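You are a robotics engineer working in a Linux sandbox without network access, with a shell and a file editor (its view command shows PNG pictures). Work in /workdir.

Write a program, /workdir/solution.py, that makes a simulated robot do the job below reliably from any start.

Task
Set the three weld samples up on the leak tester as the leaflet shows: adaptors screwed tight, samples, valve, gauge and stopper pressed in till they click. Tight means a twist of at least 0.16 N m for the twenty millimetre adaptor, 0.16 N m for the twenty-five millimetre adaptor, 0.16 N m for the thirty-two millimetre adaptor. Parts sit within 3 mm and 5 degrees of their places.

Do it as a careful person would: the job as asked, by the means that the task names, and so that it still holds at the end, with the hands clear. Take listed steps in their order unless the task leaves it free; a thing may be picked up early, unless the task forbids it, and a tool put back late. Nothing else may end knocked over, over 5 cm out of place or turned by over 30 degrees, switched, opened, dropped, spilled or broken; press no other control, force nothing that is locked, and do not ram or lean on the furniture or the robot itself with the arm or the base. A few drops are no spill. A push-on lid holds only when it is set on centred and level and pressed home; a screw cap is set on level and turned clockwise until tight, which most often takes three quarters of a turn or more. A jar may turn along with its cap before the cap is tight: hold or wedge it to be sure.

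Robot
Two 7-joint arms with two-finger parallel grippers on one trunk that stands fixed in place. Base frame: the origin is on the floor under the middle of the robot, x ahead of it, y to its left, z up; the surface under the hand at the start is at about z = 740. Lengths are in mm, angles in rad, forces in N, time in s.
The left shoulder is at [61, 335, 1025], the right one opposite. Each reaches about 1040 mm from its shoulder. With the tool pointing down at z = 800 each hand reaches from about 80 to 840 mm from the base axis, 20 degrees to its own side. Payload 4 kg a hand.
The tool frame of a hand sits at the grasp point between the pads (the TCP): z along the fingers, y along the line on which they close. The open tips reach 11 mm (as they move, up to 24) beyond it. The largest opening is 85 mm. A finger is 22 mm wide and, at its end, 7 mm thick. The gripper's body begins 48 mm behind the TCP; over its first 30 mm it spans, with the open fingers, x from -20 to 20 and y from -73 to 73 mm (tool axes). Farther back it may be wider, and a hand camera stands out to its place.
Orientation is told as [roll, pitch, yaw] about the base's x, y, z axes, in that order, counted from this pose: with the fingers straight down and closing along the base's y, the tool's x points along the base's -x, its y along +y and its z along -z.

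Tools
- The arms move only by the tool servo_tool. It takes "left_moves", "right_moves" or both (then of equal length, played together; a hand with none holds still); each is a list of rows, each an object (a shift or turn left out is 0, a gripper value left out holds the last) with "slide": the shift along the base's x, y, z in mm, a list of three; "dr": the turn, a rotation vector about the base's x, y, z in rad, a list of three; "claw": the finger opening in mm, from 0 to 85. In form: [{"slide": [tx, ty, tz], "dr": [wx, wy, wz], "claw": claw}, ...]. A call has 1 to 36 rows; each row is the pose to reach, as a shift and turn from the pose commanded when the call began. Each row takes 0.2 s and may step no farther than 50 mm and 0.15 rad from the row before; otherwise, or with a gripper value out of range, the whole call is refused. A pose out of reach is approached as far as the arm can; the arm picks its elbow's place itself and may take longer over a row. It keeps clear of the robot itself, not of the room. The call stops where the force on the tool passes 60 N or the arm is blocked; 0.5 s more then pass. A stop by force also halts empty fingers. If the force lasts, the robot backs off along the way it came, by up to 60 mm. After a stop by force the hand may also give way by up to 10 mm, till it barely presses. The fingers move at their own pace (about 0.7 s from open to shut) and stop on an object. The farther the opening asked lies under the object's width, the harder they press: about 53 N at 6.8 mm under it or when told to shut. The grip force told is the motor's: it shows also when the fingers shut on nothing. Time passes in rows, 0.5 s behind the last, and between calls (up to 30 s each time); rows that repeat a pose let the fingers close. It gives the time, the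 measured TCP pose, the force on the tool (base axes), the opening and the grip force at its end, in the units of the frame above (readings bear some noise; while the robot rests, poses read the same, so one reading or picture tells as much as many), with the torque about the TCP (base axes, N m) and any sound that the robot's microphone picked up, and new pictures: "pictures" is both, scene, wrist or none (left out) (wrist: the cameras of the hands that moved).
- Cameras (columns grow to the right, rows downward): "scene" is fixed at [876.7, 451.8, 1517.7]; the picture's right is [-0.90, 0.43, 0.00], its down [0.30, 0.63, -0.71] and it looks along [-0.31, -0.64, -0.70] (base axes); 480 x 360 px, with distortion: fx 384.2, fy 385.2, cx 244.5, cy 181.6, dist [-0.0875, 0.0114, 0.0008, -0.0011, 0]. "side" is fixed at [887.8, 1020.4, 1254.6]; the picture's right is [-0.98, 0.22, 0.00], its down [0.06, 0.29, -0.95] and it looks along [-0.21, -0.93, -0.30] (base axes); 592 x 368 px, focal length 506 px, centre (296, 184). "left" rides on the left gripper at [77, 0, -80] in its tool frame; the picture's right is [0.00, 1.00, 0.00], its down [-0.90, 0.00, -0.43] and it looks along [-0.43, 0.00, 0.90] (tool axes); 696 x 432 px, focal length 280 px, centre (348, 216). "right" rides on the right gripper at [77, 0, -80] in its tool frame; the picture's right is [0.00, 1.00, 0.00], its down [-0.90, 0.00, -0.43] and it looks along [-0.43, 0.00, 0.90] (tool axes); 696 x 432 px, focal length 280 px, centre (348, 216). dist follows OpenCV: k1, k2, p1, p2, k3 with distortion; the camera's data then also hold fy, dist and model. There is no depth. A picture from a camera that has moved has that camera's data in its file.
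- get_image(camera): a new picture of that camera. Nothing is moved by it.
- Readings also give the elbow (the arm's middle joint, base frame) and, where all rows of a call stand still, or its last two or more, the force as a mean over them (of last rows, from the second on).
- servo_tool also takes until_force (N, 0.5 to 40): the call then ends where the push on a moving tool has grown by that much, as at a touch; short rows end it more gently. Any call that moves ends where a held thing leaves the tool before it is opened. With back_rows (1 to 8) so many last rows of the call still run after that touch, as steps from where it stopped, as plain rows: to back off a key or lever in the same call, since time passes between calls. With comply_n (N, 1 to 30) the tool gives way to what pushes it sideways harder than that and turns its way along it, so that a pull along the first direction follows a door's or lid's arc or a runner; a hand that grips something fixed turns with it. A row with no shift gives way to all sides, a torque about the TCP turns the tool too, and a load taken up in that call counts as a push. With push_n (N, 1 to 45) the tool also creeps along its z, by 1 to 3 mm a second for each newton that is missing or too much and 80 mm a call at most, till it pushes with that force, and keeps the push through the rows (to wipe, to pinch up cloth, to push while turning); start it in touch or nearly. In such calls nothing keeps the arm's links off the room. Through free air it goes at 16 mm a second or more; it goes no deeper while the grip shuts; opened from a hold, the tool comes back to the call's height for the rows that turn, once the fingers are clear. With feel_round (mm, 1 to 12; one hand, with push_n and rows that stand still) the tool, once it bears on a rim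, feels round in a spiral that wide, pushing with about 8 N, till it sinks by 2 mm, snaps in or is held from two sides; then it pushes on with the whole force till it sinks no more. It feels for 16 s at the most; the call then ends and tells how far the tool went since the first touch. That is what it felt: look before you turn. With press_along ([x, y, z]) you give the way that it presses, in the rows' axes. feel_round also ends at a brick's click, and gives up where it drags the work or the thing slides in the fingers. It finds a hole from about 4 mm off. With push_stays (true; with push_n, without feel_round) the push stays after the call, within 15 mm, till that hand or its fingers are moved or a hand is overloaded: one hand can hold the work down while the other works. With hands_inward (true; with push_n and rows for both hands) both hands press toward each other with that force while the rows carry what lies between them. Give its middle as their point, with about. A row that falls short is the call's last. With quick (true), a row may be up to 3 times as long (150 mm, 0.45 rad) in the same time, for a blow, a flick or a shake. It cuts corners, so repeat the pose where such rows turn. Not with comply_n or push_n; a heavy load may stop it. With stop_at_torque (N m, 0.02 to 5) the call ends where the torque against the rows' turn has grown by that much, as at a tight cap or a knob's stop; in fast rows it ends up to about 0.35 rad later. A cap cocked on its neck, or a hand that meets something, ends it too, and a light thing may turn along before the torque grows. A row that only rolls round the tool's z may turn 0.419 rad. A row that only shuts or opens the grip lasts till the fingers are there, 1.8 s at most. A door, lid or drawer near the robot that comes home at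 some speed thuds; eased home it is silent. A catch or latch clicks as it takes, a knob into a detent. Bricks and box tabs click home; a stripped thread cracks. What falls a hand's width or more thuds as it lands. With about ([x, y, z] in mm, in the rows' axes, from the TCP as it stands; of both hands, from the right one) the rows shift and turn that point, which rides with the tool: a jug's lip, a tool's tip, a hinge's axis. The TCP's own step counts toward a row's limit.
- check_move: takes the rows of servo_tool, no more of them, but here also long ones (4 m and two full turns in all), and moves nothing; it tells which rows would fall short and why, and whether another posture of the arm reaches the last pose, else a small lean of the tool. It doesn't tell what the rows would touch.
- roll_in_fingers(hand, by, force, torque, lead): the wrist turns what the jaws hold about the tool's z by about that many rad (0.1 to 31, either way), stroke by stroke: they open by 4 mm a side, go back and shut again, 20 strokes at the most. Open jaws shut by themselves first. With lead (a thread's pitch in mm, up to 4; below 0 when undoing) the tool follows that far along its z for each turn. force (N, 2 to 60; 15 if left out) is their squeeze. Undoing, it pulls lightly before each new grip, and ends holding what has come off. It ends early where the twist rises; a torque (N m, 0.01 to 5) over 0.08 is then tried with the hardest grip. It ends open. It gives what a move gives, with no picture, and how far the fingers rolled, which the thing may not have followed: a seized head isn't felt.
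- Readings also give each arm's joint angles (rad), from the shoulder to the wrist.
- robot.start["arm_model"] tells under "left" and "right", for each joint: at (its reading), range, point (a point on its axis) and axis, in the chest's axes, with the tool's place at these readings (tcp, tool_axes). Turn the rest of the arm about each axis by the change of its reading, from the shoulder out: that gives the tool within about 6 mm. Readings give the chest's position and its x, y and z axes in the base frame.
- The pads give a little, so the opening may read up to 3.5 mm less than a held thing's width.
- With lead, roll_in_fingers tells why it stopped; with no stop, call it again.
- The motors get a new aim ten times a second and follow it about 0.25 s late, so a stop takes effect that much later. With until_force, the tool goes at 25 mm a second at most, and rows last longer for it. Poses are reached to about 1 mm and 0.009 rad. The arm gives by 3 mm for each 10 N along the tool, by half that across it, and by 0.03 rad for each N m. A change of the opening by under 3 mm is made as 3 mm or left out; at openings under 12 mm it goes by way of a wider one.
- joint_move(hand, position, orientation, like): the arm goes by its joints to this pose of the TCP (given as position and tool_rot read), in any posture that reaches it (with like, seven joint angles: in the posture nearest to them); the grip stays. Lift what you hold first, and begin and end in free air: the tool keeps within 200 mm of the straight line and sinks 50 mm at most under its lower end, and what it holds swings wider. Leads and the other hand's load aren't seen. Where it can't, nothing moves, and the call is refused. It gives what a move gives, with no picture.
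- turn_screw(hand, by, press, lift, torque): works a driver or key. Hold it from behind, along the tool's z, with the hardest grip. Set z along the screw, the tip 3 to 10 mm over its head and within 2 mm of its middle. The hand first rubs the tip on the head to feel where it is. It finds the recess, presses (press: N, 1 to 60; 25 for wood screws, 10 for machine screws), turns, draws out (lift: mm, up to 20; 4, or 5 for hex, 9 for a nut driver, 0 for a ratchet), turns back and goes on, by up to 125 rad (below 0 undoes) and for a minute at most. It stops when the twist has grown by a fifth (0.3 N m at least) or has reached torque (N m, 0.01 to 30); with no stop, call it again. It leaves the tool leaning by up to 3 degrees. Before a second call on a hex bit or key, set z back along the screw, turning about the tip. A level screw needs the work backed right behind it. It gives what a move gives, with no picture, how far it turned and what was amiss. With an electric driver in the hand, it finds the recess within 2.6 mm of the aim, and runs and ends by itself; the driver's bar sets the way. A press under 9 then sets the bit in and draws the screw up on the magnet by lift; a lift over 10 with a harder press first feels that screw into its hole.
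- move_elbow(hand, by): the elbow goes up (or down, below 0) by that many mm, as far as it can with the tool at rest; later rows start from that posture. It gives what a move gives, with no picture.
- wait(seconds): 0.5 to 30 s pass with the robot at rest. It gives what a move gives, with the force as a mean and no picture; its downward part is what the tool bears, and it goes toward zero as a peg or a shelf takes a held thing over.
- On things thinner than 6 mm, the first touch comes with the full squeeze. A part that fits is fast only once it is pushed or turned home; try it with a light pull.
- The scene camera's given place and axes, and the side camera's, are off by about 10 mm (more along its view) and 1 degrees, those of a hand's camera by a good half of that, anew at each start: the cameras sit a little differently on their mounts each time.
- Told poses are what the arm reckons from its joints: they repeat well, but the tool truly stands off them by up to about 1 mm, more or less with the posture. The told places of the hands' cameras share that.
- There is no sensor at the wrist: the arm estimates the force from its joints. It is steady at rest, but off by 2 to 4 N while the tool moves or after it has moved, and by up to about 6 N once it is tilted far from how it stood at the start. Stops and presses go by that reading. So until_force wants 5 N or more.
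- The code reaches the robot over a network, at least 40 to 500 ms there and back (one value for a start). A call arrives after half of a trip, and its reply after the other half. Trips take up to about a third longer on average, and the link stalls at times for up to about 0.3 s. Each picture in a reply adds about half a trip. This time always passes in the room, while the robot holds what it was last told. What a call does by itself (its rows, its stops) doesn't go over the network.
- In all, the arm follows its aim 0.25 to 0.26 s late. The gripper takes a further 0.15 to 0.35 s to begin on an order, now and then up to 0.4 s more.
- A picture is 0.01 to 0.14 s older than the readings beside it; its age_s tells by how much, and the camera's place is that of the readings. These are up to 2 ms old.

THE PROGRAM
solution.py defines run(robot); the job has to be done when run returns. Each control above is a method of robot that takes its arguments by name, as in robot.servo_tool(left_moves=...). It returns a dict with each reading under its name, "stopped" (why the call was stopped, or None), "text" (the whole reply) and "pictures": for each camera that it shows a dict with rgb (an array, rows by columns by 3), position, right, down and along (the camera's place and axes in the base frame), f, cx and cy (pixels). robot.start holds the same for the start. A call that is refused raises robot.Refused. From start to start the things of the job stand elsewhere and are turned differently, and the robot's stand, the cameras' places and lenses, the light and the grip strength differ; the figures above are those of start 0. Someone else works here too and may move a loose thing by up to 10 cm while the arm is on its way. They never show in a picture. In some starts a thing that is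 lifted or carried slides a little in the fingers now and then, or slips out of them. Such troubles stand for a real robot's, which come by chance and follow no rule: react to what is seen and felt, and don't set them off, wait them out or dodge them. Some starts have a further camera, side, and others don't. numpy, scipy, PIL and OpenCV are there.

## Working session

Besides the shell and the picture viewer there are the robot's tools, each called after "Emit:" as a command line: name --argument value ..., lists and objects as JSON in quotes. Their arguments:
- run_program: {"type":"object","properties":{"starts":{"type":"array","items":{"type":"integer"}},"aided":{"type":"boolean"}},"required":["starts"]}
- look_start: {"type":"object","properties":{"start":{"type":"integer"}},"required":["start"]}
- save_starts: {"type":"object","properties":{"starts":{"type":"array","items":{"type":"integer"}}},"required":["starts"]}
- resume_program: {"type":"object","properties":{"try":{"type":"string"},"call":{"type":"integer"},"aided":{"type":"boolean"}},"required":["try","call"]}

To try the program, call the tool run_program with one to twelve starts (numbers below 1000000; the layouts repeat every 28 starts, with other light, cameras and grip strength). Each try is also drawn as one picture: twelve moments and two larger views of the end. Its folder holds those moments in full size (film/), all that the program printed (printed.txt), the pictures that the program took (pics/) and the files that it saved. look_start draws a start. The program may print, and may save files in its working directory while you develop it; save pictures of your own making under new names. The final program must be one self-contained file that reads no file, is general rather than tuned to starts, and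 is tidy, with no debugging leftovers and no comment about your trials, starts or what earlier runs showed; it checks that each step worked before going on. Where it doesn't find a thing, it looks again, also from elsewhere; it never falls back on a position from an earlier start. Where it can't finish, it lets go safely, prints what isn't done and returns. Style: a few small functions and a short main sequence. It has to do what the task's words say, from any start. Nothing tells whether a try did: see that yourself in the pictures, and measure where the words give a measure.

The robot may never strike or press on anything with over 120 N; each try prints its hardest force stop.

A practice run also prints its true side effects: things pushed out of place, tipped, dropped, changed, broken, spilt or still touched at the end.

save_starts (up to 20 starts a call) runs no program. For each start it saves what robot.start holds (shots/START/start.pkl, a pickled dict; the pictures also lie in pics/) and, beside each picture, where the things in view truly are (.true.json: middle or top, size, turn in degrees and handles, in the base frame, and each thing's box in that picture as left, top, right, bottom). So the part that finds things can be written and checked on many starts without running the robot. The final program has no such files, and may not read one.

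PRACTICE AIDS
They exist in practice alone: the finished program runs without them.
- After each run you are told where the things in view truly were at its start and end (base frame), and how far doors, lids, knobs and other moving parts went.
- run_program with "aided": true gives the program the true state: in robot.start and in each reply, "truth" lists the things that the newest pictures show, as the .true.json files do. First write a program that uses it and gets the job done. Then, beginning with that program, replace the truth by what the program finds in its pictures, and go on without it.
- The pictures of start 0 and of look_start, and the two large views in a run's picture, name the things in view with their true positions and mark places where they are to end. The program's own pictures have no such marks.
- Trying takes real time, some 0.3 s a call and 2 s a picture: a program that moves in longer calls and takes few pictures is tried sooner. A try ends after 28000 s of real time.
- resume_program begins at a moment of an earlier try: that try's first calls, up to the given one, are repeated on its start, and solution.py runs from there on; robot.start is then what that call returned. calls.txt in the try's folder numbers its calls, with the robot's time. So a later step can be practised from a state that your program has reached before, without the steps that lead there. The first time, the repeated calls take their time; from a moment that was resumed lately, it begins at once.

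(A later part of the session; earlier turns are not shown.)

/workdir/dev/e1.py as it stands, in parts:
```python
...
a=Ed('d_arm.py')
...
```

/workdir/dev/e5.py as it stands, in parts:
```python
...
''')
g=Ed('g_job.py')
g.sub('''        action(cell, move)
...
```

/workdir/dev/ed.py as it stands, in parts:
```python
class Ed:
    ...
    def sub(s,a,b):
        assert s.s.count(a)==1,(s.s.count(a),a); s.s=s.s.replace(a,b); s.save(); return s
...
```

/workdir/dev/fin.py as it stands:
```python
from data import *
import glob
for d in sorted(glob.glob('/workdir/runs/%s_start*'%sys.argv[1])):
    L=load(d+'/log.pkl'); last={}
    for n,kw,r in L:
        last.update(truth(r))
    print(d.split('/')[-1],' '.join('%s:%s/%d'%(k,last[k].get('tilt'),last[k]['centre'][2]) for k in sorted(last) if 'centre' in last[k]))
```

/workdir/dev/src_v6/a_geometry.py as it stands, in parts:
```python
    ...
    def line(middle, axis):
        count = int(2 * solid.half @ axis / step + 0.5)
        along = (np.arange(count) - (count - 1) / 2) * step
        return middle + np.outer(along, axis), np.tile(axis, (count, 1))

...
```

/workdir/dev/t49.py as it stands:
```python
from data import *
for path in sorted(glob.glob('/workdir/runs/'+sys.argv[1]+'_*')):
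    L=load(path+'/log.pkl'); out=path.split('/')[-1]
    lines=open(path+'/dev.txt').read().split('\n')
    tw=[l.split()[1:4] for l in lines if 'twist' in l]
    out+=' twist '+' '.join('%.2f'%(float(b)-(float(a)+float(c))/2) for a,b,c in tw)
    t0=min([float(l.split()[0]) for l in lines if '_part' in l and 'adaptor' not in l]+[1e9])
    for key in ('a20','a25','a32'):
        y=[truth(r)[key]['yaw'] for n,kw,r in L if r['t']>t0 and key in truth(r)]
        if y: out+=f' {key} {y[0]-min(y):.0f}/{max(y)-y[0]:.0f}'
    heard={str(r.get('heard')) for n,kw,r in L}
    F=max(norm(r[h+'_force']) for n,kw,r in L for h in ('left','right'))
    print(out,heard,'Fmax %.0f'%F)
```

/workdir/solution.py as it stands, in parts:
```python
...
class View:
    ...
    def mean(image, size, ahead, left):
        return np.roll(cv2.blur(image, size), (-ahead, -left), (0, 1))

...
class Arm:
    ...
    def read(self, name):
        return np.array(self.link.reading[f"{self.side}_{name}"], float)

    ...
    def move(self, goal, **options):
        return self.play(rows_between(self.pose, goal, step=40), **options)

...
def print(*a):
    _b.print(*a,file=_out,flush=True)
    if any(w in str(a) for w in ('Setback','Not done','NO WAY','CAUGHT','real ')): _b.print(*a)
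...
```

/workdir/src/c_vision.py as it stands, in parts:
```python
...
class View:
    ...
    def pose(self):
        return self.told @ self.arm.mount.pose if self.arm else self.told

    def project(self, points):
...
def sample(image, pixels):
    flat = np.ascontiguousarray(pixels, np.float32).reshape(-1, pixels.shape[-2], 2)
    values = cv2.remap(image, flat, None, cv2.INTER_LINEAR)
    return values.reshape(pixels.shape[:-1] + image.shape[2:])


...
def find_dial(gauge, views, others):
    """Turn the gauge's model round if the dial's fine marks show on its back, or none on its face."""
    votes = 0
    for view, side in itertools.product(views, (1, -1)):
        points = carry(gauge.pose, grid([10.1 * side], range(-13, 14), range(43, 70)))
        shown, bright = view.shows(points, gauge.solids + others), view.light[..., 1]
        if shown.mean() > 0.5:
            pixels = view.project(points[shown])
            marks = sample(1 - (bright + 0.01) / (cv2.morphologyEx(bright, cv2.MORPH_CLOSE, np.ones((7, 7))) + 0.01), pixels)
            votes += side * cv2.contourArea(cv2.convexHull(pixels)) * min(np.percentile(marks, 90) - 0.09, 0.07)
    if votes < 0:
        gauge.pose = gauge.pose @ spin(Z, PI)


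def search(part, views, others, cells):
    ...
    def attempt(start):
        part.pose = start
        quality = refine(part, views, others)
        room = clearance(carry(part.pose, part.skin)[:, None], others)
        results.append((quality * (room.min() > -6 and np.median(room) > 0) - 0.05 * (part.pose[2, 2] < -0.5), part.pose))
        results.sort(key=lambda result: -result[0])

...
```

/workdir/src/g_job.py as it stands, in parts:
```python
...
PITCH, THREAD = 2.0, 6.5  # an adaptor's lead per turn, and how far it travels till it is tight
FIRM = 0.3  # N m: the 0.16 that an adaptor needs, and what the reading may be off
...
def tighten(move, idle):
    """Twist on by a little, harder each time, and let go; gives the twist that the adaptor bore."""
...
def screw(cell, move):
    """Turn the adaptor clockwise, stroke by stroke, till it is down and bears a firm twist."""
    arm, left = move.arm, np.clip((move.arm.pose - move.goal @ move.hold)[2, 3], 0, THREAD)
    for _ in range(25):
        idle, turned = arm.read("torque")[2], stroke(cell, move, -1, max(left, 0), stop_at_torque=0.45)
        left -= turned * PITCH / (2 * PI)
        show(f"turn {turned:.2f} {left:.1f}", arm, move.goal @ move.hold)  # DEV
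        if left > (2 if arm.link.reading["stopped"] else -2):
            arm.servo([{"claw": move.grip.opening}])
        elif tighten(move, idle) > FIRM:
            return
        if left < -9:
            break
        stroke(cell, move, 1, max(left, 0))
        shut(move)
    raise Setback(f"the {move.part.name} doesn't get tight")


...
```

Emit:
run_program --starts '[112,140,50,51,52,53,54,55,59,73,60,58]' --aided true

```text
start 112: the program ran to its end; ended at 1120 s after 399 calls; force stops 0; side effects: none; picture: runs/030_start112/film.png
truly, at the start (base frame, mm): twenty millimetre adaptor middle [499.0, -189.0, 756.0], turned 4.0 degrees; twenty millimetre weld sample middle [825.0, -77.0, 753.0], turned 29.0 degrees; bleed valve middle [578.0, -139.0, 755.0], turned 14.0 degrees; twenty-five millimetre adaptor middle [419.0, -172.0, 756.0], turned -26.0 degrees; twenty-five millimetre weld sample middle [644.0, 93.0, 756.0], turned 148.0 degrees; pressure gauge middle [632.0, -293.0, 755.0], turned -4.0 degrees; thirty-two millimetre adaptor middle [958.0, -117.0, 756.0], turned 11.0 degrees; thirty-two millimetre weld sample middle [582.0, -9.0, 760.0], turned 63.0 degrees; blanking stopper middle [359.0, -357.0, 760.0], turned -55.0 degrees; leaflet middle [784.0, -343.0, 873.0], turned -135.0 degrees
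truly, at the end (base frame, mm): twenty millimetre adaptor middle [697.0, -110.0, 790.0], turned -56.0 degrees; twenty millimetre weld sample middle [697.0, -110.0, 830.0], turned 160.0 degrees; bleed valve middle [696.0, -110.0, 889.0], turned 102.0 degrees; twenty-five millimetre adaptor middle [633.0, -173.0, 790.0], turned -13.0 degrees; twenty-five millimetre weld sample middle [633.0, -173.0, 836.0], turned 78.0 degrees; pressure gauge middle [633.0, -173.0, 913.0], turned -135.0 degrees; thirty-two millimetre adaptor middle [569.0, -237.0, 790.0], turned 178.0 degrees; thirty-two millimetre weld sample middle [569.0, -237.0, 833.0], turned -57.0 degrees; blanking stopper middle [569.0, -237.0, 887.0], turned 1.0 degrees
real 959 cpu 79 02:10:49

start 140: the program ran to its end; ended at 1173 s after 421 calls; force stops 0; side effects: none; picture: runs/030_start140/film.png
truly, at the start (base frame, mm): twenty millimetre adaptor middle [499.0, -189.0, 756.0], turned 4.0 degrees; twenty millimetre weld sample middle [825.0, -77.0, 753.0], turned 29.0 degrees; bleed valve middle [578.0, -139.0, 755.0], turned 14.0 degrees; twenty-five millimetre adaptor middle [419.0, -172.0, 756.0], turned -26.0 degrees; twenty-five millimetre weld sample middle [644.0, 93.0, 756.0], turned 148.0 degrees; pressure gauge middle [632.0, -293.0, 755.0], turned -4.0 degrees; thirty-two millimetre adaptor middle [958.0, -117.0, 756.0], turned 11.0 degrees; thirty-two millimetre weld sample middle [582.0, -9.0, 760.0], turned 63.0 degrees; blanking stopper middle [359.0, -357.0, 760.0], turned -55.0 degrees; leaflet middle [784.0, -343.0, 873.0], turned -135.0 degrees
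truly, at the end (base frame, mm): twenty millimetre adaptor middle [697.0, -110.0, 790.0], turned -104.0 degrees; twenty millimetre weld sample middle [696.0, -110.0, 830.0], turned 160.0 degrees; bleed valve middle [696.0, -109.0, 889.0], turned 91.0 degrees; twenty-five millimetre adaptor middle [633.0, -173.0, 790.0], turned -66.0 degrees; twenty-five millimetre weld sample middle [633.0, -173.0, 836.0], turned 80.0 degrees; pressure gauge middle [633.0, -173.0, 913.0], turned -134.0 degrees; thirty-two millimetre adaptor middle [569.0, -237.0, 790.0], turned -10.0 degrees; thirty-two millimetre weld sample middle [569.0, -237.0, 833.0], turned -108.0 degrees; blanking stopper middle [569.0, -237.0, 887.0], turned -160.0 degrees
Setback at 89 s: the 25 mm adaptor isn't where it was
real 1041 cpu 93 02:12:11

start 50: the program ran to its end; ended at 1100 s after 400 calls; force stops 0; side effects: none; picture: runs/030_start50/film.png
truly, at the start (base frame, mm): twenty millimetre adaptor middle [431.0, -157.0, 756.0], turned 47.0 degrees; twenty millimetre weld sample middle [772.0, -37.0, 754.0], turned 67.0 degrees; bleed valve middle [331.0, -253.0, 755.0], turned 174.0 degrees; twenty-five millimetre adaptor middle [530.0, -151.0, 756.0], turned 100.0 degrees; twenty-five millimetre weld sample middle [652.0, 41.0, 756.0], turned 118.0 degrees; pressure gauge middle [498.0, -265.0, 755.0], turned -161.0 degrees; thirty-two millimetre adaptor middle [544.0, -28.0, 756.0], turned -119.0 degrees; thirty-two millimetre weld sample middle [770.0, 147.0, 759.0], turned 154.0 degrees; blanking stopper middle [598.0, -449.0, 760.0], turned -128.0 degrees
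truly, at the end (base frame, mm): twenty millimetre adaptor middle [696.0, -110.0, 790.0], turned 9.0 degrees; twenty millimetre weld sample middle [696.0, -110.0, 830.0], turned -98.0 degrees; bleed valve middle [697.0, -110.0, 890.0], turned 145.0 degrees; twenty-five millimetre adaptor middle [633.0, -173.0, 790.0], turned -138.0 degrees; twenty-five millimetre weld sample middle [633.0, -173.0, 836.0], turned 90.0 degrees; pressure gauge middle [633.0, -173.0, 913.0], turned -135.0 degrees; thirty-two millimetre adaptor middle [569.0, -237.0, 790.0], turned 18.0 degrees; thirty-two millimetre weld sample middle [569.0, -237.0, 833.0], turned -132.0 degrees; blanking stopper middle [569.0, -237.0, 887.0], turned 169.0 degrees; leaflet middle [819.0, -285.0, 873.0], turned -139.0 degrees
Setback at 812 s: the right hand fell short: stopped in row 4 (right hand): the held thing left the tool; the commanded pose is now the measured one
real 949 cpu 74 02:10:13

start 51: the program ran to its end; ended at 1028 s after 363 calls; force stops 0; side effects: none; picture: runs/030_start51/film.png
truly, at the start (base frame, mm): twenty millimetre adaptor middle [409.0, 84.0, 756.0], turned 177.0 degrees; twenty millimetre weld sample middle [572.0, 139.0, 754.0], turned 105.0 degrees; bleed valve middle [428.0, -170.0, 755.0], turned -39.0 degrees; twenty-five millimetre adaptor middle [792.0, 337.0, 756.0], turned -166.0 degrees; twenty-five millimetre weld sample middle [701.0, 172.0, 756.0], turned 121.0 degrees; pressure gauge middle [526.0, -263.0, 755.0], turned -60.0 degrees; thirty-two millimetre adaptor middle [646.0, -69.0, 756.0], turned -149.0 degrees; thirty-two millimetre weld sample middle [813.0, 136.0, 759.0], turned 49.0 degrees; blanking stopper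 middle [467.0, -11.0, 760.0], turned 90.0 degrees; leaflet middle [790.0, -118.0, 873.0], turned -135.0 degrees
truly, at the end (base frame, mm): twenty millimetre adaptor middle [697.0, 102.0, 790.0], turned -149.0 degrees; twenty millimetre weld sample middle [697.0, 102.0, 830.0], turned 125.0 degrees; bleed valve middle [696.0, 102.0, 889.0], turned -30.0 degrees; twenty-five millimetre adaptor middle [633.0, 39.0, 790.0], turned 0.0 degrees; twenty-five millimetre weld sample middle [633.0, 39.0, 836.0], turned 75.0 degrees; pressure gauge middle [633.0, 39.0, 913.0], turned -136.0 degrees; thirty-two millimetre adaptor middle [569.0, -25.0, 790.0], turned 109.0 degrees; thirty-two millimetre weld sample middle [569.0, -25.0, 833.0], turned -39.0 degrees; blanking stopper middle [569.0, -25.0, 887.0], turned 56.0 degrees
real 940 cpu 69 02:10:16

start 52: the program ran to its end; ended at 1165 s after 486 calls; force stops 0; side effects: none; picture: runs/030_start52/film.png
truly, at the start (base frame, mm): twenty millimetre adaptor middle [315.0, 328.0, 756.0], turned -60.0 degrees; twenty millimetre weld sample middle [411.0, 274.0, 754.0], turned -174.0 degrees; bleed valve middle [518.0, 443.0, 755.0], turned -99.0 degrees; twenty-five millimetre adaptor middle [619.0, 706.0, 756.0], turned 73.0 degrees; twenty-five millimetre weld sample middle [477.0, 708.0, 756.0], turned 103.0 degrees; pressure gauge middle [578.0, 97.0, 755.0], turned -147.0 degrees; thirty-two millimetre adaptor middle [359.0, 413.0, 756.0], turned -7.0 degrees; thirty-two millimetre weld sample middle [440.0, 567.0, 759.0], turned 99.0 degrees; blanking stopper middle [409.0, 58.0, 760.0], turned 172.0 degrees; leaflet middle [699.0, 401.0, 873.0], turned -90.0 degrees
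truly, at the end (base frame, mm): twenty millimetre adaptor middle [470.0, 465.0, 790.0], turned -142.0 degrees; twenty millimetre weld sample middle [470.0, 465.0, 830.0], turned 124.0 degrees; bleed valve middle [470.0, 465.0, 889.0], turned -175.0 degrees; twenty-five millimetre adaptor middle [470.0, 375.0, 790.0], turned -66.0 degrees; twenty-five millimetre weld sample middle [470.0, 375.0, 836.0], turned 120.0 degrees; pressure gauge middle [470.0, 375.0, 913.0], turned -90.0 degrees; thirty-two millimetre adaptor middle [470.0, 285.0, 790.0], turned -35.0 degrees; thirty-two millimetre weld sample middle [470.0, 285.0, 833.0], turned -101.0 degrees; blanking stopper middle [470.0, 285.0, 887.0], turned -30.0 degrees
Setback at 346 s: the 32 mm adaptor doesn't get tight
real 1004 cpu 75 02:11:20

start 53: the program ran to its end; ended at 1261 s after 405 calls; force stops 0; side effects: none; picture: runs/030_start53/film.png
truly, at the start (base frame, mm): twenty millimetre adaptor middle [537.0, -215.0, 756.0], turned 86.0 degrees; twenty millimetre weld sample middle [622.0, 245.0, 753.0], turned 135.0 degrees; bleed valve middle [398.0, -123.0, 755.0], turned 58.0 degrees; twenty-five millimetre adaptor middle [536.0, 158.0, 756.0], turned 123.0 degrees; twenty-five millimetre weld sample middle [712.0, 330.0, 756.0], turned 101.0 degrees; pressure gauge middle [486.0, 100.0, 755.0], turned -130.0 degrees; thirty-two millimetre adaptor middle [795.0, 100.0, 756.0], turned -167.0 degrees; thirty-two millimetre weld sample middle [784.0, 215.0, 759.0], turned 22.0 degrees; blanking stopper middle [677.0, -17.0, 760.0], turned 156.0 degrees
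truly, at the end (base frame, mm): twenty millimetre adaptor middle [732.0, 138.0, 790.0], turned -83.0 degrees; twenty millimetre weld sample middle [732.0, 138.0, 830.0], turned 94.0 degrees; bleed valve middle [732.0, 138.0, 889.0], turned 104.0 degrees; twenty-five millimetre adaptor middle [668.0, 74.0, 790.0], turned -44.0 degrees; twenty-five millimetre weld sample middle [668.0, 74.0, 836.0], turned 74.0 degrees; pressure gauge middle [668.0, 74.0, 913.0], turned -134.0 degrees; thirty-two millimetre adaptor middle [605.0, 11.0, 790.0], turned 94.0 degrees; thirty-two millimetre weld sample middle [605.0, 11.0, 833.0], turned -176.0 degrees; blanking stopper middle [605.0, 11.0, 887.0], turned 60.0 degrees
Setback at 290 s: the 20 mm adaptor isn't where it was
Setback at 717 s: the 32 mm sample doesn't go in
real 1044 cpu 83 02:11:49

start 54: the program ran to its end; ended at 1093 s after 403 calls; force stops 0; side effects: none; picture: runs/030_start54/film.png
truly, at the start (base frame, mm): twenty millimetre adaptor middle [558.0, 66.0, 756.0], turned -49.0 degrees; twenty millimetre weld sample middle [671.0, 221.0, 754.0], turned 170.0 degrees; bleed valve middle [468.0, -58.0, 755.0], turned 57.0 degrees; twenty-five millimetre adaptor middle [410.0, 12.0, 756.0], turned 173.0 degrees; twenty-five millimetre weld sample middle [557.0, 162.0, 756.0], turned 97.0 degrees; pressure gauge middle [461.0, -235.0, 755.0], turned 21.0 degrees; thirty-two millimetre adaptor middle [461.0, 72.0, 756.0], turned -144.0 degrees; thirty-two millimetre weld sample middle [894.0, 227.0, 759.0], turned -12.0 degrees; blanking stopper middle [337.0, -118.0, 760.0], turned 145.0 degrees; leaflet middle [782.0, -83.0, 873.0], turned -137.0 degrees
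truly, at the end (base frame, mm): twenty millimetre adaptor middle [697.0, 102.0, 790.0], turned -108.0 degrees; twenty millimetre weld sample middle [697.0, 102.0, 830.0], turned 105.0 degrees; bleed valve middle [697.0, 102.0, 890.0], turned 131.0 degrees; twenty-five millimetre adaptor middle [633.0, 39.0, 790.0], turned -80.0 degrees; twenty-five millimetre weld sample middle [633.0, 39.0, 836.0], turned 80.0 degrees; pressure gauge middle [633.0, 39.0, 913.0], turned -135.0 degrees; thirty-two millimetre adaptor middle [569.0, -25.0, 790.0], turned -131.0 degrees; thirty-two millimetre weld sample middle [569.0, -25.0, 833.0], turned 124.0 degrees; blanking stopper middle [569.0, -25.0, 887.0], turned 81.0 degrees; leaflet middle [782.0, -83.0, 873.0], turned -137.0 degrees
real 941 cpu 73 02:10:06

start 55: the program ran to its end; ended at 1047 s after 403 calls; force stops 0; side effects: none; picture: runs/030_start55/film.png
truly, at the start (base frame, mm): twenty millimetre adaptor middle [331.0, 260.0, 756.0], turned 78.0 degrees; twenty millimetre weld sample middle [636.0, 666.0, 754.0], turned 9.0 degrees; bleed valve middle [321.0, 427.0, 755.0], turned 69.0 degrees; twenty-five millimetre adaptor middle [519.0, 410.0, 756.0], turned -43.0 degrees; twenty-five millimetre weld sample middle [329.0, 743.0, 755.0], turned 161.0 degrees; pressure gauge middle [633.0, 98.0, 755.0], turned -146.0 degrees; thirty-two millimetre adaptor middle [545.0, 499.0, 756.0], turned -6.0 degrees; thirty-two millimetre weld sample middle [360.0, 526.0, 760.0], turned 44.0 degrees; blanking stopper middle [542.0, 306.0, 760.0], turned -11.0 degrees; leaflet middle [692.0, 375.0, 873.0], turned -90.0 degrees
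truly, at the end (base frame, mm): twenty millimetre adaptor middle [470.0, 465.0, 790.0], turned -160.0 degrees; twenty millimetre weld sample middle [470.0, 465.0, 830.0], turned 119.0 degrees; bleed valve middle [470.0, 465.0, 889.0], turned 149.0 degrees; twenty-five millimetre adaptor middle [470.0, 375.0, 790.0], turned 92.0 degrees; twenty-five millimetre weld sample middle [470.0, 375.0, 836.0], turned 139.0 degrees; pressure gauge middle [470.0, 375.0, 913.0], turned -90.0 degrees; thirty-two millimetre adaptor middle [470.0, 285.0, 790.0], turned -157.0 degrees; thirty-two millimetre weld sample middle [470.0, 285.0, 833.0], turned -64.0 degrees; blanking stopper middle [470.0, 285.0, 887.0], turned 150.0 degrees; leaflet middle [692.0, 375.0, 873.0], turned -90.0 degrees
Setback at 533 s: the left hand fell short: stopped in row 5 (left hand): the held thing left the tool; the commanded pose is now the measured one
real 942 cpu 79 02:10:17

start 59: the program ran to its end; ended at 1122 s after 384 calls; force stops 0; side effects: none; picture: runs/030_start59/film.png
truly, at the start (base frame, mm): twenty millimetre adaptor middle [668.0, 173.0, 756.0], turned 55.0 degrees; twenty millimetre weld sample middle [826.0, 73.0, 753.0], turned 121.0 degrees; bleed valve middle [477.0, -249.0, 755.0], turned -175.0 degrees; twenty-five millimetre adaptor middle [804.0, 104.0, 756.0], turned 153.0 degrees; twenty-five millimetre weld sample middle [533.0, 158.0, 756.0], turned 165.0 degrees; pressure gauge middle [744.0, 28.0, 755.0], turned -55.0 degrees; thirty-two millimetre adaptor middle [627.0, 222.0, 756.0], turned -51.0 degrees; thirty-two millimetre weld sample middle [575.0, 58.0, 760.0], turned 172.0 degrees; blanking stopper middle [472.0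, 74.0, 760.0], turned -2.0 degrees; leaflet middle [811.0, -101.0, 873.0], turned -134.0 degrees
truly, at the end (base frame, mm): twenty millimetre adaptor middle [697.0, 102.0, 790.0], turned -83.0 degrees; twenty millimetre weld sample middle [697.0, 102.0, 830.0], turned -128.0 degrees; bleed valve middle [696.0, 102.0, 889.0], turned 148.0 degrees; twenty-five millimetre adaptor middle [633.0, 39.0, 790.0], turned 159.0 degrees; twenty-five millimetre weld sample middle [633.0, 39.0, 836.0], turned -124.0 degrees; pressure gauge middle [633.0, 39.0, 913.0], turned -135.0 degrees; thirty-two millimetre adaptor middle [569.0, -25.0, 790.0], turned 111.0 degrees; thirty-two millimetre weld sample middle [569.0, -25.0, 833.0], turned -123.0 degrees; blanking stopper middle [569.0, -25.0, 887.0], turned 13.0 degrees
real 991 cpu 85 02:10:56

start 73: the program ran to its end; ended at 1180 s after 415 calls; force stops 0; side effects: none; picture: runs/030_start73/film.png
truly, at the start (base frame, mm): twenty millimetre adaptor middle [301.0, 579.0, 756.0], turned -14.0 degrees; twenty millimetre weld sample middle [399.0, 694.0, 755.0], turned 110.0 degrees; bleed valve middle [266.0, 232.0, 755.0], turned 88.0 degrees; twenty-five millimetre adaptor middle [256.0, 852.0, 756.0], turned 63.0 degrees; twenty-five millimetre weld sample middle [544.0, 857.0, 756.0], turned 53.0 degrees; pressure gauge middle [357.0, 477.0, 755.0], turned 144.0 degrees; thirty-two millimetre adaptor middle [329.0, 377.0, 756.0], turned -82.0 degrees; thirty-two millimetre weld sample middle [472.0, 576.0, 759.0], turned -163.0 degrees; blanking stopper middle [419.0, 198.0, 760.0], turned -26.0 degrees; leaflet middle [635.0, 560.0, 873.0], turned -86.0 degrees
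truly, at the end (base frame, mm): twenty millimetre adaptor middle [420.0, 615.0, 790.0], turned -1.0 degrees; twenty millimetre weld sample middle [420.0, 615.0, 830.0], turned 135.0 degrees; bleed valve middle [420.0, 615.0, 889.0], turned 60.0 degrees; twenty-five millimetre adaptor middle [420.0, 525.0, 790.0], turned -91.0 degrees; twenty-five millimetre weld sample middle [420.0, 525.0, 836.0], turned 127.0 degrees; pressure gauge middle [420.0, 525.0, 913.0], turned -90.0 degrees; thirty-two millimetre adaptor middle [420.0, 435.0, 790.0], turned -119.0 degrees; thirty-two millimetre weld sample middle [420.0, 435.0, 833.0], turned -86.0 degrees; blanking stopper middle [420.0, 435.0, 887.0], turned 88.0 degrees; leaflet middle [635.0, 560.0, 873.0], turned -86.0 degrees
Setback at 605 s: the fingers don't hold the valve
real 1073 cpu 100 02:12:42

start 60: the program ran to its end; ended at 1150 s after 421 calls; force stops 0; side effects: none; picture: runs/030_start60/film.png
truly, at the start (base frame, mm): twenty millimetre adaptor middle [515.0, -76.0, 756.0], turned 105.0 degrees; twenty millimetre weld sample middle [580.0, 280.0, 753.0], turned 97.0 degrees; bleed valve middle [542.0, -220.0, 755.0], turned 95.0 degrees; twenty-five millimetre adaptor middle [696.0, -70.0, 756.0], turned 19.0 degrees; twenty-five millimetre weld sample middle [671.0, 59.0, 756.0], turned -97.0 degrees; pressure gauge middle [611.0, -207.0, 755.0], turned -122.0 degrees; thirty-two millimetre adaptor middle [476.0, 282.0, 756.0], turned 157.0 degrees; thirty-two millimetre weld sample middle [547.0, 47.0, 760.0], turned 56.0 degrees; blanking stopper middle [451.0, -244.0, 760.0], turned -158.0 degrees; leaflet middle [837.0, -11.0, 873.0], turned -89.0 degrees
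truly, at the end (base frame, mm): twenty millimetre adaptor middle [620.0, 65.0, 790.0], turned -8.0 degrees; twenty millimetre weld sample middle [620.0, 65.0, 830.0], turned 109.0 degrees; bleed valve middle [620.0, 65.0, 890.0], turned -163.0 degrees; twenty-five millimetre adaptor middle [620.0, -25.0, 790.0], turned -163.0 degrees; twenty-five millimetre weld sample middle [620.0, -25.0, 836.0], turned 109.0 degrees; pressure gauge middle [620.0, -25.0, 913.0], turned -90.0 degrees; thirty-two millimetre adaptor middle [620.0, -115.0, 790.0], turned -138.0 degrees; thirty-two millimetre weld sample middle [620.0, -115.0, 833.0], turned -168.0 degrees; blanking stopper middle [620.0, -115.0, 887.0], turned -172.0 degrees; leaflet middle [837.0, -11.0, 873.0], turned -89.0 degrees
real 1040 cpu 104 02:11:57

start 58: the program ran to its end; ended at 1121 s after 387 calls; force stops 0; side effects: none; picture: runs/030_start58/film.png
truly, at the start (base frame, mm): twenty millimetre adaptor middle [434.0, -135.0, 756.0], turned 112.0 degrees; twenty millimetre weld sample middle [554.0, 297.0, 754.0], turned 53.0 degrees; bleed valve middle [684.0, 3.0, 755.0], turned 167.0 degrees; twenty-five millimetre adaptor middle [455.0, 264.0, 756.0], turned -46.0 degrees; twenty-five millimetre weld sample middle [733.0, 271.0, 756.0], turned 48.0 degrees; pressure gauge middle [554.0, -108.0, 755.0], turned -30.0 degrees; thirty-two millimetre adaptor middle [685.0, 138.0, 756.0], turned -143.0 degrees; thirty-two millimetre weld sample middle [427.0, -32.0, 760.0], turned -74.0 degrees; blanking stopper middle [633.0, -171.0, 765.0], turned 64.0 degrees; leaflet middle [845.0, -23.0, 873.0], turned -89.0 degrees
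truly, at the end (base frame, mm): twenty millimetre adaptor middle [620.0, 65.0, 790.0], turned 4.0 degrees; twenty millimetre weld sample middle [620.0, 65.0, 830.0], turned 106.0 degrees; bleed valve middle [620.0, 65.0, 889.0], turned 48.0 degrees; twenty-five millimetre adaptor middle [620.0, -25.0, 790.0], turned -40.0 degrees; twenty-five millimetre weld sample middle [620.0, -25.0, 836.0], turned -138.0 degrees; pressure gauge middle [620.0, -25.0, 913.0], turned -90.0 degrees; thirty-two millimetre adaptor middle [620.0, -115.0, 790.0], turned 88.0 degrees; thirty-two millimetre weld sample middle [620.0, -115.0, 833.0], turned -168.0 degrees; blanking stopper middle [620.0, -115.0, 887.0], turned 29.0 degrees; leaflet middle [845.0, -23.0, 873.0], turned -89.0 degrees
real 997 cpu 81 02:11:25
```

```bash
cd /workdir/dev; python3 fin.py 030 | cut -c1-150; python3 t49.py 030 | cut -c1-220; grep -B42 -A32 "doesn't get tight" ../runs/030_start52/dev.txt | grep -vE "found (2|32 mm s|v|g|s)" | cut -c1-150
```

```text
030_start112 a20:0/790 a25:0/790 a32:0/790 gau:0/913 leaf:0/873 s20:0/830 s25:0/836 s32:0/833 sto:0/887 val:0/889
030_start140 a20:0/790 a25:0/790 a32:0/790 gau:0/913 leaf:0/873 s20:0/830 s25:0/836 s32:0/833 sto:0/887 val:0/889
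030_start50 a20:0/790 a25:0/790 a32:0/790 gau:0/913 leaf:0/873 s20:0/830 s25:0/836 s32:0/833 sto:0/887 val:1/890
030_start51 a20:0/790 a25:0/790 a32:0/790 gau:0/913 leaf:0/873 s20:0/830 s25:0/836 s32:0/833 sto:0/887 val:0/889
030_start52 a20:0/790 a25:0/790 a32:0/790 gau:0/913 leaf:0/873 s20:0/830 s25:0/836 s32:0/833 sto:0/887 val:1/889
030_start53 a20:0/790 a25:0/790 a32:0/790 gau:0/913 leaf:0/873 s20:0/830 s25:0/836 s32:0/833 sto:0/887 val:0/889
030_start54 a20:0/790 a25:0/790 a32:0/790 gau:0/913 leaf:0/873 s20:0/830 s25:0/836 s32:0/833 sto:0/887 val:1/890
030_start55 a20:0/790 a25:0/790 a32:0/790 gau:0/913 leaf:0/873 s20:0/830 s25:0/836 s32:0/833 sto:0/887 val:0/889
030_start58 a20:0/790 a25:0/790 a32:0/790 gau:0/913 leaf:0/873 s20:0/830 s25:0/836 s32:0/833 sto:0/887 val:0/889
030_start59 a20:0/790 a25:0/790 a32:0/790 gau:0/913 leaf:0/873 s20:0/830 s25:0/836 s32:0/833 sto:0/887 val:0/889
030_start60 a20:0/790 a25:0/790 a32:0/790 gau:0/913 leaf:0/873 s20:0/830 s25:0/836 s32:0/833 sto:0/887 val:1/890
030_start73 a20:0/790 a25:0/790 a32:0/790 gau:0/913 leaf:0/873 s20:0/830 s25:0/836 s32:0/833 sto:0/887 val:0/889
030_start112 twist 0.67 0.65 0.61 a20 0/0 a25 0/0 a32 0/0 {'None', 'snap'} Fmax 38
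030_start140 twist 1.02 0.61 0.92 a20 0/0 a25 0/0 a32 0/0 {'None', 'snap'} Fmax 38
030_start50 twist 0.59 0.71 0.49 a20 0/0 a25 0/0 a32 0/0 {'None', 'snap'} Fmax 32
030_start51 twist 0.75 0.99 0.66 a20 0/0 a25 0/0 a32 0/0 {'None', 'snap'} Fmax 45
030_start52 twist 0.35 0.16 0.64 0.12 0.43 a20 0/0 a25 0/0 a32 0/0 {'None', 'snap'} Fmax 35
030_start53 twist 0.47 1.33 0.64 a20 0/0 a25 0/0 a32 0/0 {'None', 'snap'} Fmax 37
030_start54 twist 0.42 0.32 0.46 a20 0/0 a25 0/0 a32 0/0 {'None', 'snap'} Fmax 39
030_start55 twist 0.57 0.77 0.84 a20 0/0 a25 0/0 a32 0/0 {'None', 'snap'} Fmax 45
030_start58 twist 0.76 0.35 0.72 a20 0/0 a25 0/0 a32 0/0 {'None', 'snap'} Fmax 39
030_start59 twist 1.02 0.97 0.59 a20 0/0 a25 0/0 a32 0/0 {'None', 'snap'} Fmax 38
030_start60 twist 0.47 0.56 0.58 a20 0/0 a25 0/0 a32 0/0 {'None', 'snap'} Fmax 38
030_start73 twist 0.80 0.92 0.53 a20 0/0 a25 0/0 a32 0/0 {'None', 'snap'} Fmax 37
57 fit_part 25 mm adaptor left 39 0.1 [0. 0.]
  again 0.49 0.9 1.0
  descend 78.5 [-0.24  0.07 -0.75] F [-1.1 -0.5  0.3] T 0.0 gap 47.3 0.1  
  descend 87.6 [-0.22  0.34  5.35] F [-0.4 -0.5 -2. ] T -0.03 gap 38.9 42.5 (left hand): the force on the too 
  descend 88.7 [-0.22  0.34  5.25] F [-0.5 -0.7 -0.3] T -0.03 gap 38.9 42.5 (left hand): the force on the too 
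  turn 3.01 4.3 94.9 [-1.02  0.84  4.45] F [-5.4  2.3  1.1] T 0.1 gap 38.9 41.8  
  turn 4.97 2.7 114.3 [-0.02  0.34  2.75] F [-5.1  2.7 -1.3] T -0.07 gap 38.9 42.7  
  turn 4.97 1.1 132.4 [0.08 0.34 1.05] F [-4.1  1.7 -1.3] T 0.09 gap 38.9 42.7  
  turn 4.97 -0.5 153.1 [-0.62  0.64  0.05] F [-5.   0.1  0.1] T 0.0 gap 38.1 42.1  
  turn 1.02 -0.8 166.5 [ 0.18  0.74 -0.45] F [-1.2  0.6 -0.3] T -0.17 gap 38.9 43.1 (left hand): the torque grew by t 
   twist -0.01 0.38 0.06 
175 fit_part 32 mm adaptor left 46 0.5 [16. 16.]
  again 0.45 0.4 1.0
  descend 185.9 [ 0.09  0.26 -0.83] F [-1.   1.4  2. ] T 0.01 gap 53.5 0.0  
  descend 191.6 [-0.12  0.55  4.87] F [-3.  -1.1 -1.9] T -0.11 gap 45.1 42.6 (left hand): the force on the too 
  descend 192.7 [-0.12  0.55  4.87] F [-2.  -1.7 -1.7] T -0.13 gap 45.1 41.9 (left hand): the force on the too 
  turn 2.03 4.2 198.3 [-4.42  1.15  4.17] F [-1.8  2.1 -3.2] T 0.13 gap 45.1 42.2  
  turn 2.87 3.3 212.9 [-5.32  1.05  3.67] F [-3.8  2.6 -0.4] T 0.13 gap 45.6 42.3  
  turn 2.87 2.4 227.5 [-5.52  1.15  2.47] F [-5.4  1.5  1.1] T 0.16 gap 45.6 42.0  
  turn 2.87 1.5 240.1 [-5.42  1.15  1.67] F [-5.6  0.2  0.7] T 0.13 gap 45.6 42.1  
  turn 2.71 0.6 254.7 [-5.22  0.65  1.47] F [-0.7  1.9 -1.6] T 0.09 gap 45.1 42.4  (left hand): the torque grew by  
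   twist -0.04 0.23 0.19 
  turn 0.07 0.6 261.3 [-3.92  1.55  1.07] F [-1.6  2.1 -2. ] T 0.15 gap 45.9 42.6  
  turn 0.07 0.6 265.9 [-3.92  1.65  1.07] F [-3.3  2.2 -0.4] T 0.18 gap 45.9 42.4  
  turn 0.07 0.6 270.2 [-3.92  1.75  1.07] F [-1.8  3.6 -0.9] T 0.04 gap 45.9 42.3  
  turn 0.07 0.5 274.9 [-3.72  1.85  1.07] F [-1.8  2.2 -2. ] T 0.13 gap 45.6 42.7  
  turn 0.07 0.5 279.2 [-3.62  1.75  0.77] F [-1.4  4.  -0.2] T -0.08 gap 45.6 42.1  
  turn 0.07 0.5 283.3 [-3.82  1.65  1.27] F [-2.4  1.1  0.3] T 0.09 gap 45.9 42.0  
  turn 0.07 0.5 287.1 [-3.32  1.65  1.07] F [-0.2  2.1  0. ] T 0.15 gap 45.6 42.4  
  turn 0.07 0.5 291.2 [-4.02  1.45  1.27] F [-0.9  1.  -1.7] T 0.24 gap 45.6 42.4  
  turn 0.07 0.4 295.5 [-3.72  1.65  0.67] F [-1.9  1.5 -0.5] T 0.03 gap 45.6 42.6  
  turn 0.06 0.4 299.7 [-3.22  1.75  1.37] F [-0.8  2.3  1.5] T 0.16 gap 45.9 42.6  
  turn 0.07 0.4 304.3 [-3.72  1.65  0.47] F [-0.3  3.6  0.5] T 0.08 gap 45.9 42.3  
  turn 0.06 0.4 308.7 [-3.62  1.65  1.27] F [1.5 5.1 0.1] T 0.14 gap 45.6 41.6  
  turn 0.06 0.3 312.8 [-3.82  1.45  1.57] F [-2.4  1.5  2.9] T 0.02 gap 45.1 37.4  
  turn 0.07 0.3 317.0 [-3.92  1.25  0.77] F [-0.6  1.3 -1.8] T 0.29 gap 45.1 37.0  
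  turn 0.07 0.3 320.8 [-3.72  1.65  0.07] F [ 1.7  3.3 -1.8] T 0.21 gap 45.1 42.1  
  turn 0.06 0.3 325.0 [-3.62  1.65  0.87] F [-0.5  2.2 -1.5] T 0.15 gap 45.6 42.0  
  turn 0.07 0.3 329.8 [-4.32  1.45  0.87] F [-1.   1.5 -1.3] T 0.16 gap 45.9 42.6  
  turn 0.06 0.2 334.0 [-4.22  1.45  0.67] F [-3.   3.2  1.8] T 0.1 gap 45.9 42.1  
  turn 0.06 0.2 338.6 [-4.02  1.45  0.97] F [-3.1  2.1 -2.4] T 0.03 gap 45.6 43.3  
  turn 0.07 0.2 342.7 [-3.92  1.45  0.57] F [-1.1  2.2 -1.6] T 0.13 gap 45.1 42.7  
Setback at 346 s: the 32 mm adaptor doesn't get tight
calibrated left 6 0.63
  seen 25 mm adaptor 0.53 [-0.13 -0.21 -0.05]
  found 32 mm adaptor 0.53 [470.08 284.18 790.94]
389 fit_part 32 mm adaptor left 46 0.1 [0. 0.]
  descend 410.6 [-0.48  0.2   0.82] F [-0.2 -0.9  1.3] T 0.11 gap 54.3 0.0  
  turn 3.85 0.5 418.4 [-0.48  0.5   0.5 ] F [-4.6  1.5 -0.1] T -0.01 gap 45.1 38.0  (left hand): the torque grew by  
   twist 0.11 0.77 0.15 
426 fit_part 20 mm adaptor left 34 0.9 [16. 16.]
  again 0.42 0.6 1.0
  descend 440.4 [ 0.05  0.81 -0.44] F [ 0.7 -1.3 -0.6] T -0.04 gap 42.0 0.0  
  descend 447.6 [-0.2   0.07  5.46] F [-0.5 -0.1 -0.5] T 0.15 gap 33.6 42.1 (left hand): the force on the too 
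  descend 448.6 [-0.3   0.07  5.46] F [-0.4  0.2 -0.7] T 0.14 gap 33.6 41.3 (left hand): the force on the too 
  turn 0.91 5.2 450.7 [-2.7   0.97  5.26] F [-2.5  0.8  0. ] T 0.15 gap 33.6 41.7  
  turn 3.01 4.2 464.9 [-2.4   1.07  4.46] F [-1.8  4.7 -0.8] T 0.19 gap 33.6 42.4  
  turn 2.86 3.3 479.6 [-2.2   0.37  3.86] F [ 0.4  1.9 -1.5] T 0.19 gap 32.8 32.3  (left hand): the torque grew by  
  turn 3.01 2.3 493.2 [-2.4   0.97  2.26] F [-2.9  1.3  0.7] T 0.25 gap 33.9 42.3  
  turn 3.02 1.4 509.5 [-1.7   0.77  1.46] F [-0.8  2.9 -0.2] T 0.17 gap 33.9 42.3  (left hand): the torque grew by  
   twist -0.11 0.07 0.02 
  turn 3.14 0.4 527.2 [-2.1   1.37  0.96] F [-2.3  2.4 -1.5] T 0.11 gap 33.9 41.8  
  turn 2.40 -0.4 539.9 [-0.6   0.17 -0.14] F [0.2 0.8 1.4] T -0.03 gap 33.9 42.1  (left hand): the torque grew by  
   twist -0.09 0.48 0.19 
calibrated left 6 0.61
  seen 25 mm adaptor 0.5 [-0.07 -0.2  -0.19]
  seen 32 mm adaptor 0.48 [ 0.01 -0.4  -0.12]
  seen 20 mm adaptor 0.47 [-0.07 -0.04 -0.3 ]
```

```bash
cd /workdir/dev; cat > e6.py <<'E'
from ed import Ed
e=Ed('g_job.py')
e.sub('''till it is down and bears a firm twist."""
    arm, left = move.arm, np.clip((move.arm.pose - move.goal @ move.hold)[2, 3], 0, THREAD)
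''','''till it is down and bears a firm twist.

    A twist that is only just firm is tried a second time."""
    arm, left, twists = move.arm, np.clip((move.arm.pose - move.goal @ move.hold)[2, 3], 0, THREAD), [0]
''')
e.sub('''        elif tighten(move, idle) > FIRM:
            return
''','''        else:
            twists.append(tighten(move, idle))
            if twists[-1] > 1.5 * FIRM or np.mean(twists[-2:]) > FIRM:
                return
''')
E
python3 e6.py; sh build.sh clean; cd ..; cat > dev/lint.py <<'E'
import ast,re,collections
s=open('/workdir/solution.py').read(); t=ast.parse(s)
words=collections.Counter(re.findall(r'\w+',s))
for n in ast.walk(t):
    if isinstance(n,(ast.FunctionDef,ast.ClassDef)) and words[n.name]<2 and not n.name.startswith('__'): print('unused def',n.name)
    if isinstance(n,ast.FunctionDef):
        st={x.id for x in ast.walk(n) if isinstance(x,ast.Name) and isinstance(x.ctx,ast.Store)}|{a.arg for a in n.args.args}
        ld={x.id for x in ast.walk(n) if isinstance(x,ast.Name) and isinstance(x.ctx,ast.Load)}
        if st-ld-{'_','self'}: print('unused in',n.name,st-ld-{'_','self'})
        if n.end_lineno-n.lineno>26: print('long',n.name,n.end_lineno-n.lineno+1)
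    if isinstance(n,ast.Attribute) and isinstance(n.ctx,ast.Store) and words[n.attr]<2: print('unused attr',n.attr)
for n in t.body:
    if isinstance(n,(ast.Assign,ast.Import,ast.ImportFrom)):
        for x in ast.walk(n):
            name=x.id if isinstance(x,ast.Name) and isinstance(x.ctx,ast.Store) else (x.asname or x.name) if isinstance(x,ast.alias) else None
            if name and words[name]<2: print('unused',name)
for i,l in enumerate(s.split('\n'),1):
    if len(l)>120: print('wide',i,len(l),l.strip()[:50])
import builtins
glob={x.id for x in ast.walk(t) if isinstance(x,ast.Name) and isinstance(x.ctx,ast.Store)}|{n.name for n in ast.walk(t) if isinstance(n,(ast.FunctionDef,ast.ClassDef))}|{(x.asname or x.name) for x in ast.walk(t) if isinstance(x,ast.alias)}|{x.arg for x in ast.walk(t) if isinstance(x,ast.arg)}|{x.name for x in ast.walk(t) if isinstance(x,ast.ExceptHandler)}|set(dir(builtins))
print('undefined',{x.id for x in ast.walk(t) if isinstance(x,ast.Name)}-glob)
E
python3 dev/lint.py; cat src/a_geometry.py; grep -n "print\|open(" solution.py
```

```text
1470 solution.py
long find_edges 34
long fit 28
long guesses 30
wide 175 125 pieces = [line(np.roll([0, a, b], k) * solid.half,
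wide 573 125 marks = sample(1 - (bright + 0.01) / (cv2.morpholo
wide 585 122 results.append((quality * (room.min() > -6 and np.
undefined set()
"""Set three weld samples up on the leak tester: adaptors, then samples, then valve, gauge, stopper.

Every thing is a set of boxes and cylinders. These models are fitted to the pictures of the hand
cameras, and the same models tell which grips and arm moves are free. Units: mm, rad, N.
"""
import itertools
from collections import namedtuple
from contextlib import suppress

import cv2
import numpy as np
from numpy.linalg import inv, norm
from scipy.spatial.transform import Rotation

X, Y, Z = np.eye(3)
PI = np.pi
TABLE_HEIGHT = 740.0
GREEN, BLUE, RED, GREY, BLACK, BRASS, WOOD = range(7)  # the most telling colours first


# ---------------------------------------------------------------- geometry

def frame(at=(0, 0, 0), turn=(0, 0, 0)):
    """A pose from a position and a rotation vector; arrays of them give arrays of poses."""
    at, turn = np.broadcast_arrays(np.asarray(at, float), np.asarray(turn, float))
    pose = np.zeros(at.shape[:-1] + (4, 4))
    matrices = Rotation.from_rotvec(turn.reshape(-1, 3).copy()).as_matrix()
    pose[..., :3, :3] = matrices.reshape(at.shape + (3,))
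    pose[..., :3, 3] = at
    pose[..., 3, 3] = 1
    return pose


def shift(axis, by):
    return frame(at=np.multiply.outer(by, axis))


def spin(axis, by):
    return frame(turn=np.multiply.outer(by, axis))


def place_of(pose):
    return pose[..., :3, 3]


def turn_of(pose):
    vectors = Rotation.from_matrix(pose[..., :3, :3].reshape(-1, 3, 3)).as_rotvec()
    return vectors.reshape(pose.shape[:-2] + (3,))


def carry(pose, points):
    return points @ np.swapaxes(pose[..., :3, :3], -1, -2) + pose[..., None, :3, 3]


def unit(vectors):
    return vectors / np.maximum(norm(vectors, axis=-1, keepdims=True), 1e-9)


def swing(start, end):
    """The rotation vector that takes one direction to another by the shortest way."""
    axis = np.cross(start, end)
    return unit(axis) * np.arctan2(norm(axis, axis=-1), np.sum(start * end, -1))[..., None]


def grid(*ranges):
    return np.array(list(itertools.product(*ranges)), float)


def pairs(first, second):
    """Each of the first indices with each of the second, as two arrays."""
    return np.array(list(itertools.product(first, second)), int).reshape(-1, 2).T


def circle(count):
    return np.arange(count) * 2 * PI / count


def cheapest(costs, count):
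    """The indices of the lowest costs that are finite, in their order."""
    return np.argsort(costs)[:min(count, np.isfinite(costs).sum())]


Solid = namedtuple("Solid", "pose half round colour hole", defaults=[0])


def box(x, y, z, colour=BLACK):
    low, high = np.sort([x, y, z]).T
    return Solid(frame((low + high) / 2), (high - low) / 2, False, colour)


def tube(radius, z, colour=BLACK, hole=0, at=(0, 0)):
    half = np.array([radius, radius, (z[1] - z[0]) / 2])
    return Solid(frame([*at, np.mean(z)]), half, True, colour, hole)


def rod(start, end, radius, colour=BLACK):
    along = np.subtract(end, start)
    pose = frame(start, swing(Z, along + 1e-6 * X))
    return moved(pose, [tube(radius, (0, norm(along)), colour)])[0]


def moved(pose, solids):
    return [solid._replace(pose=pose @ solid.pose) for solid in solids]


def skin(solids, step):
    """Points on the surface of the solids, at most a step apart."""
    points = []
    for solid in solids:
        ticks = [np.linspace(-h, h, int(np.ceil(2 * h / step)) + 1) for h in solid.half]
        if solid.round:
            angle, z = grid(circle(int(2 * PI * solid.half[0] / step) + 4), ticks[2]).T
            local = np.c_[solid.half[0] * np.cos(angle), solid.half[0] * np.sin(angle), z]
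        else:
            local = grid(*ticks)
            local = local[(abs(local) > solid.half - 1e-6).any(1)]
        points.append(carry(solid.pose, local))
    return np.concatenate(points)


def clearance(points, solids, most=40.0):
    """The least distance from each cloud of points to the solids, below zero where it is inside."""
    flat = points.reshape(-1, 3).astype(np.float32).T.copy()
    low, high = flat.min(1, initial=np.inf) - most, flat.max(1, initial=-np.inf) + most
    least = np.full(flat.shape[1], most, np.float32)
    for solid in solids:
        axes, middle = solid.pose[:3, :3].astype(np.float32), place_of(solid.pose)
        extent = abs(axes) @ solid.half
        if (middle - extent > high).any() or (middle + extent < low).any():
            continue
        x, y, z = abs(axes.T @ flat - (middle @ axes).astype(np.float32)[:, None])
        a, b, c = solid.half.tolist()
        side = np.sqrt(x * x + y * y) - a if solid.round else np.maximum(x - a, y - b)
        if solid.hole:
            side = np.maximum(side, solid.hole - a - side)
        np.minimum(least, np.maximum(side, z - c), out=least)
    return least.reshape(points.shape[:-1]).min(-1)


def cast(eye, points, solids):
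    """What each ray from the eye through a point meets first: (share of the way, index or -1)."""
    nearest, which = np.full(len(points), np.inf), np.full(len(points), -1)
    for index, solid in enumerate(solids):
        start = (eye - place_of(solid.pose)) @ solid.pose[:3, :3]
        way = ((points - eye) @ solid.pose[:3, :3] + 1e-9).T
        ends = np.array([-solid.half - start, solid.half - start])[..., None] / way
        enter, leave = ends.min(0).max(0), ends.max(0).min(0)
        if solid.round:
            square = way[0] ** 2 + way[1] ** 2
            middle = -(start[:2] @ way[:2]) / square
            outer, inner = (np.sqrt(np.maximum(middle ** 2 + (radius ** 2 - start[:2] @ start[:2]) / square, 0))
                            for radius in (solid.half[0], solid.hole))
            enter, leave = np.maximum(enter, middle - outer), np.minimum(leave, middle + outer)
            enter = np.where(abs(enter - middle) < inner, middle + inner, enter)
        hit = (enter < leave) & (enter > 0) & (enter < nearest)
        nearest[hit], which[hit] = enter[hit], index
    return nearest, which


def edges(solid, eye, step):
    """Points on a solid's edges and outline as seen from the eye, and the edges' directions."""
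    def line(middle, axis):
        count = int(2 * solid.half @ axis / step + 0.5)
        along = (np.arange(count) - (count - 1) / 2) * step
        return middle + np.outer(along, axis), np.tile(axis, (count, 1))

    if solid.round:
        radius, _, half = solid.half
        x, y, _ = (eye - place_of(solid.pose)) @ solid.pose[:3, :3]
        rim = spin(Z, circle(int(2 * PI * radius / step) + 6))[:, :3, :3]
        pieces = [(rim @ [out, 0, end], rim @ Y) for end in (-half, half) for out in (radius, solid.hole) if out]
        grazing = np.arctan2(y, x) + np.array([-1, 1]) * np.arccos(min(radius / (np.hypot(x, y) + 1e-9), 1))
        pieces += [line(radius * side, Z) for side in spin(Z, grazing)[:, :3, 0]]
    else:
        pieces = [line(np.roll([0, a, b], k) * solid.half, np.eye(3)[k]) for k in range(3) for a in (-1, 1) for b in (-1, 1)]
    points, directions = map(np.concatenate, zip(*pieces))
    return carry(solid.pose, points), directions @ solid.pose[:3, :3].T


1467:            print(f"Setback at {cell.link.reading['t']:.0f} s: {setback}")
1470:    print("Not done:", ", ".join(part.name for part in cell.parts if not part.done) or "the last look")
```

```bash
cd /workdir/dev; cat > e6.py <<'E'
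from ed import Ed
Ed('a_geometry.py').sub('''        pieces = [line(np.roll([0, a, b], k) * solid.half, np.eye(3)[k]) for k in range(3) for a in (-1, 1) for b in (-1, 1)]
''','''        pieces = [line(np.roll([0, a, b], k) * solid.half, np.eye(3)[k])
                  for k in range(3) for a in (-1, 1) for b in (-1, 1)]
''')
e=Ed('c_vision.py')
e.sub('''            pixels = view.project(points[shown])
            marks = sample(1 - (bright + 0.01) / (cv2.morphologyEx(bright, cv2.MORPH_CLOSE, np.ones((7, 7))) + 0.01), pixels)
''','''            pixels, blank = view.project(points[shown]), cv2.morphologyEx(bright, cv2.MORPH_CLOSE, np.ones((7, 7)))
            marks = sample(1 - (bright + 0.01) / (blank + 0.01), pixels)
''')
e.sub('''        results.append((quality * (room.min() > -6 and np.median(room) > 0) - 0.05 * (part.pose[2, 2] < -0.5), part.pose))
''','''        possible, upside_down = room.min() > -6 and np.median(room) > 0, part.pose[2, 2] < -0.5
        results.append((quality * possible - 0.05 * upside_down, part.pose))
''')
E
python3 e6.py; sh build.sh clean; cd ..; python3 dev/lint.py; cp solution.py dev/clean_1.py
```

```text
1472 solution.py
long find_edges 34
long fit 28
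long guesses 30
undefined set()
```

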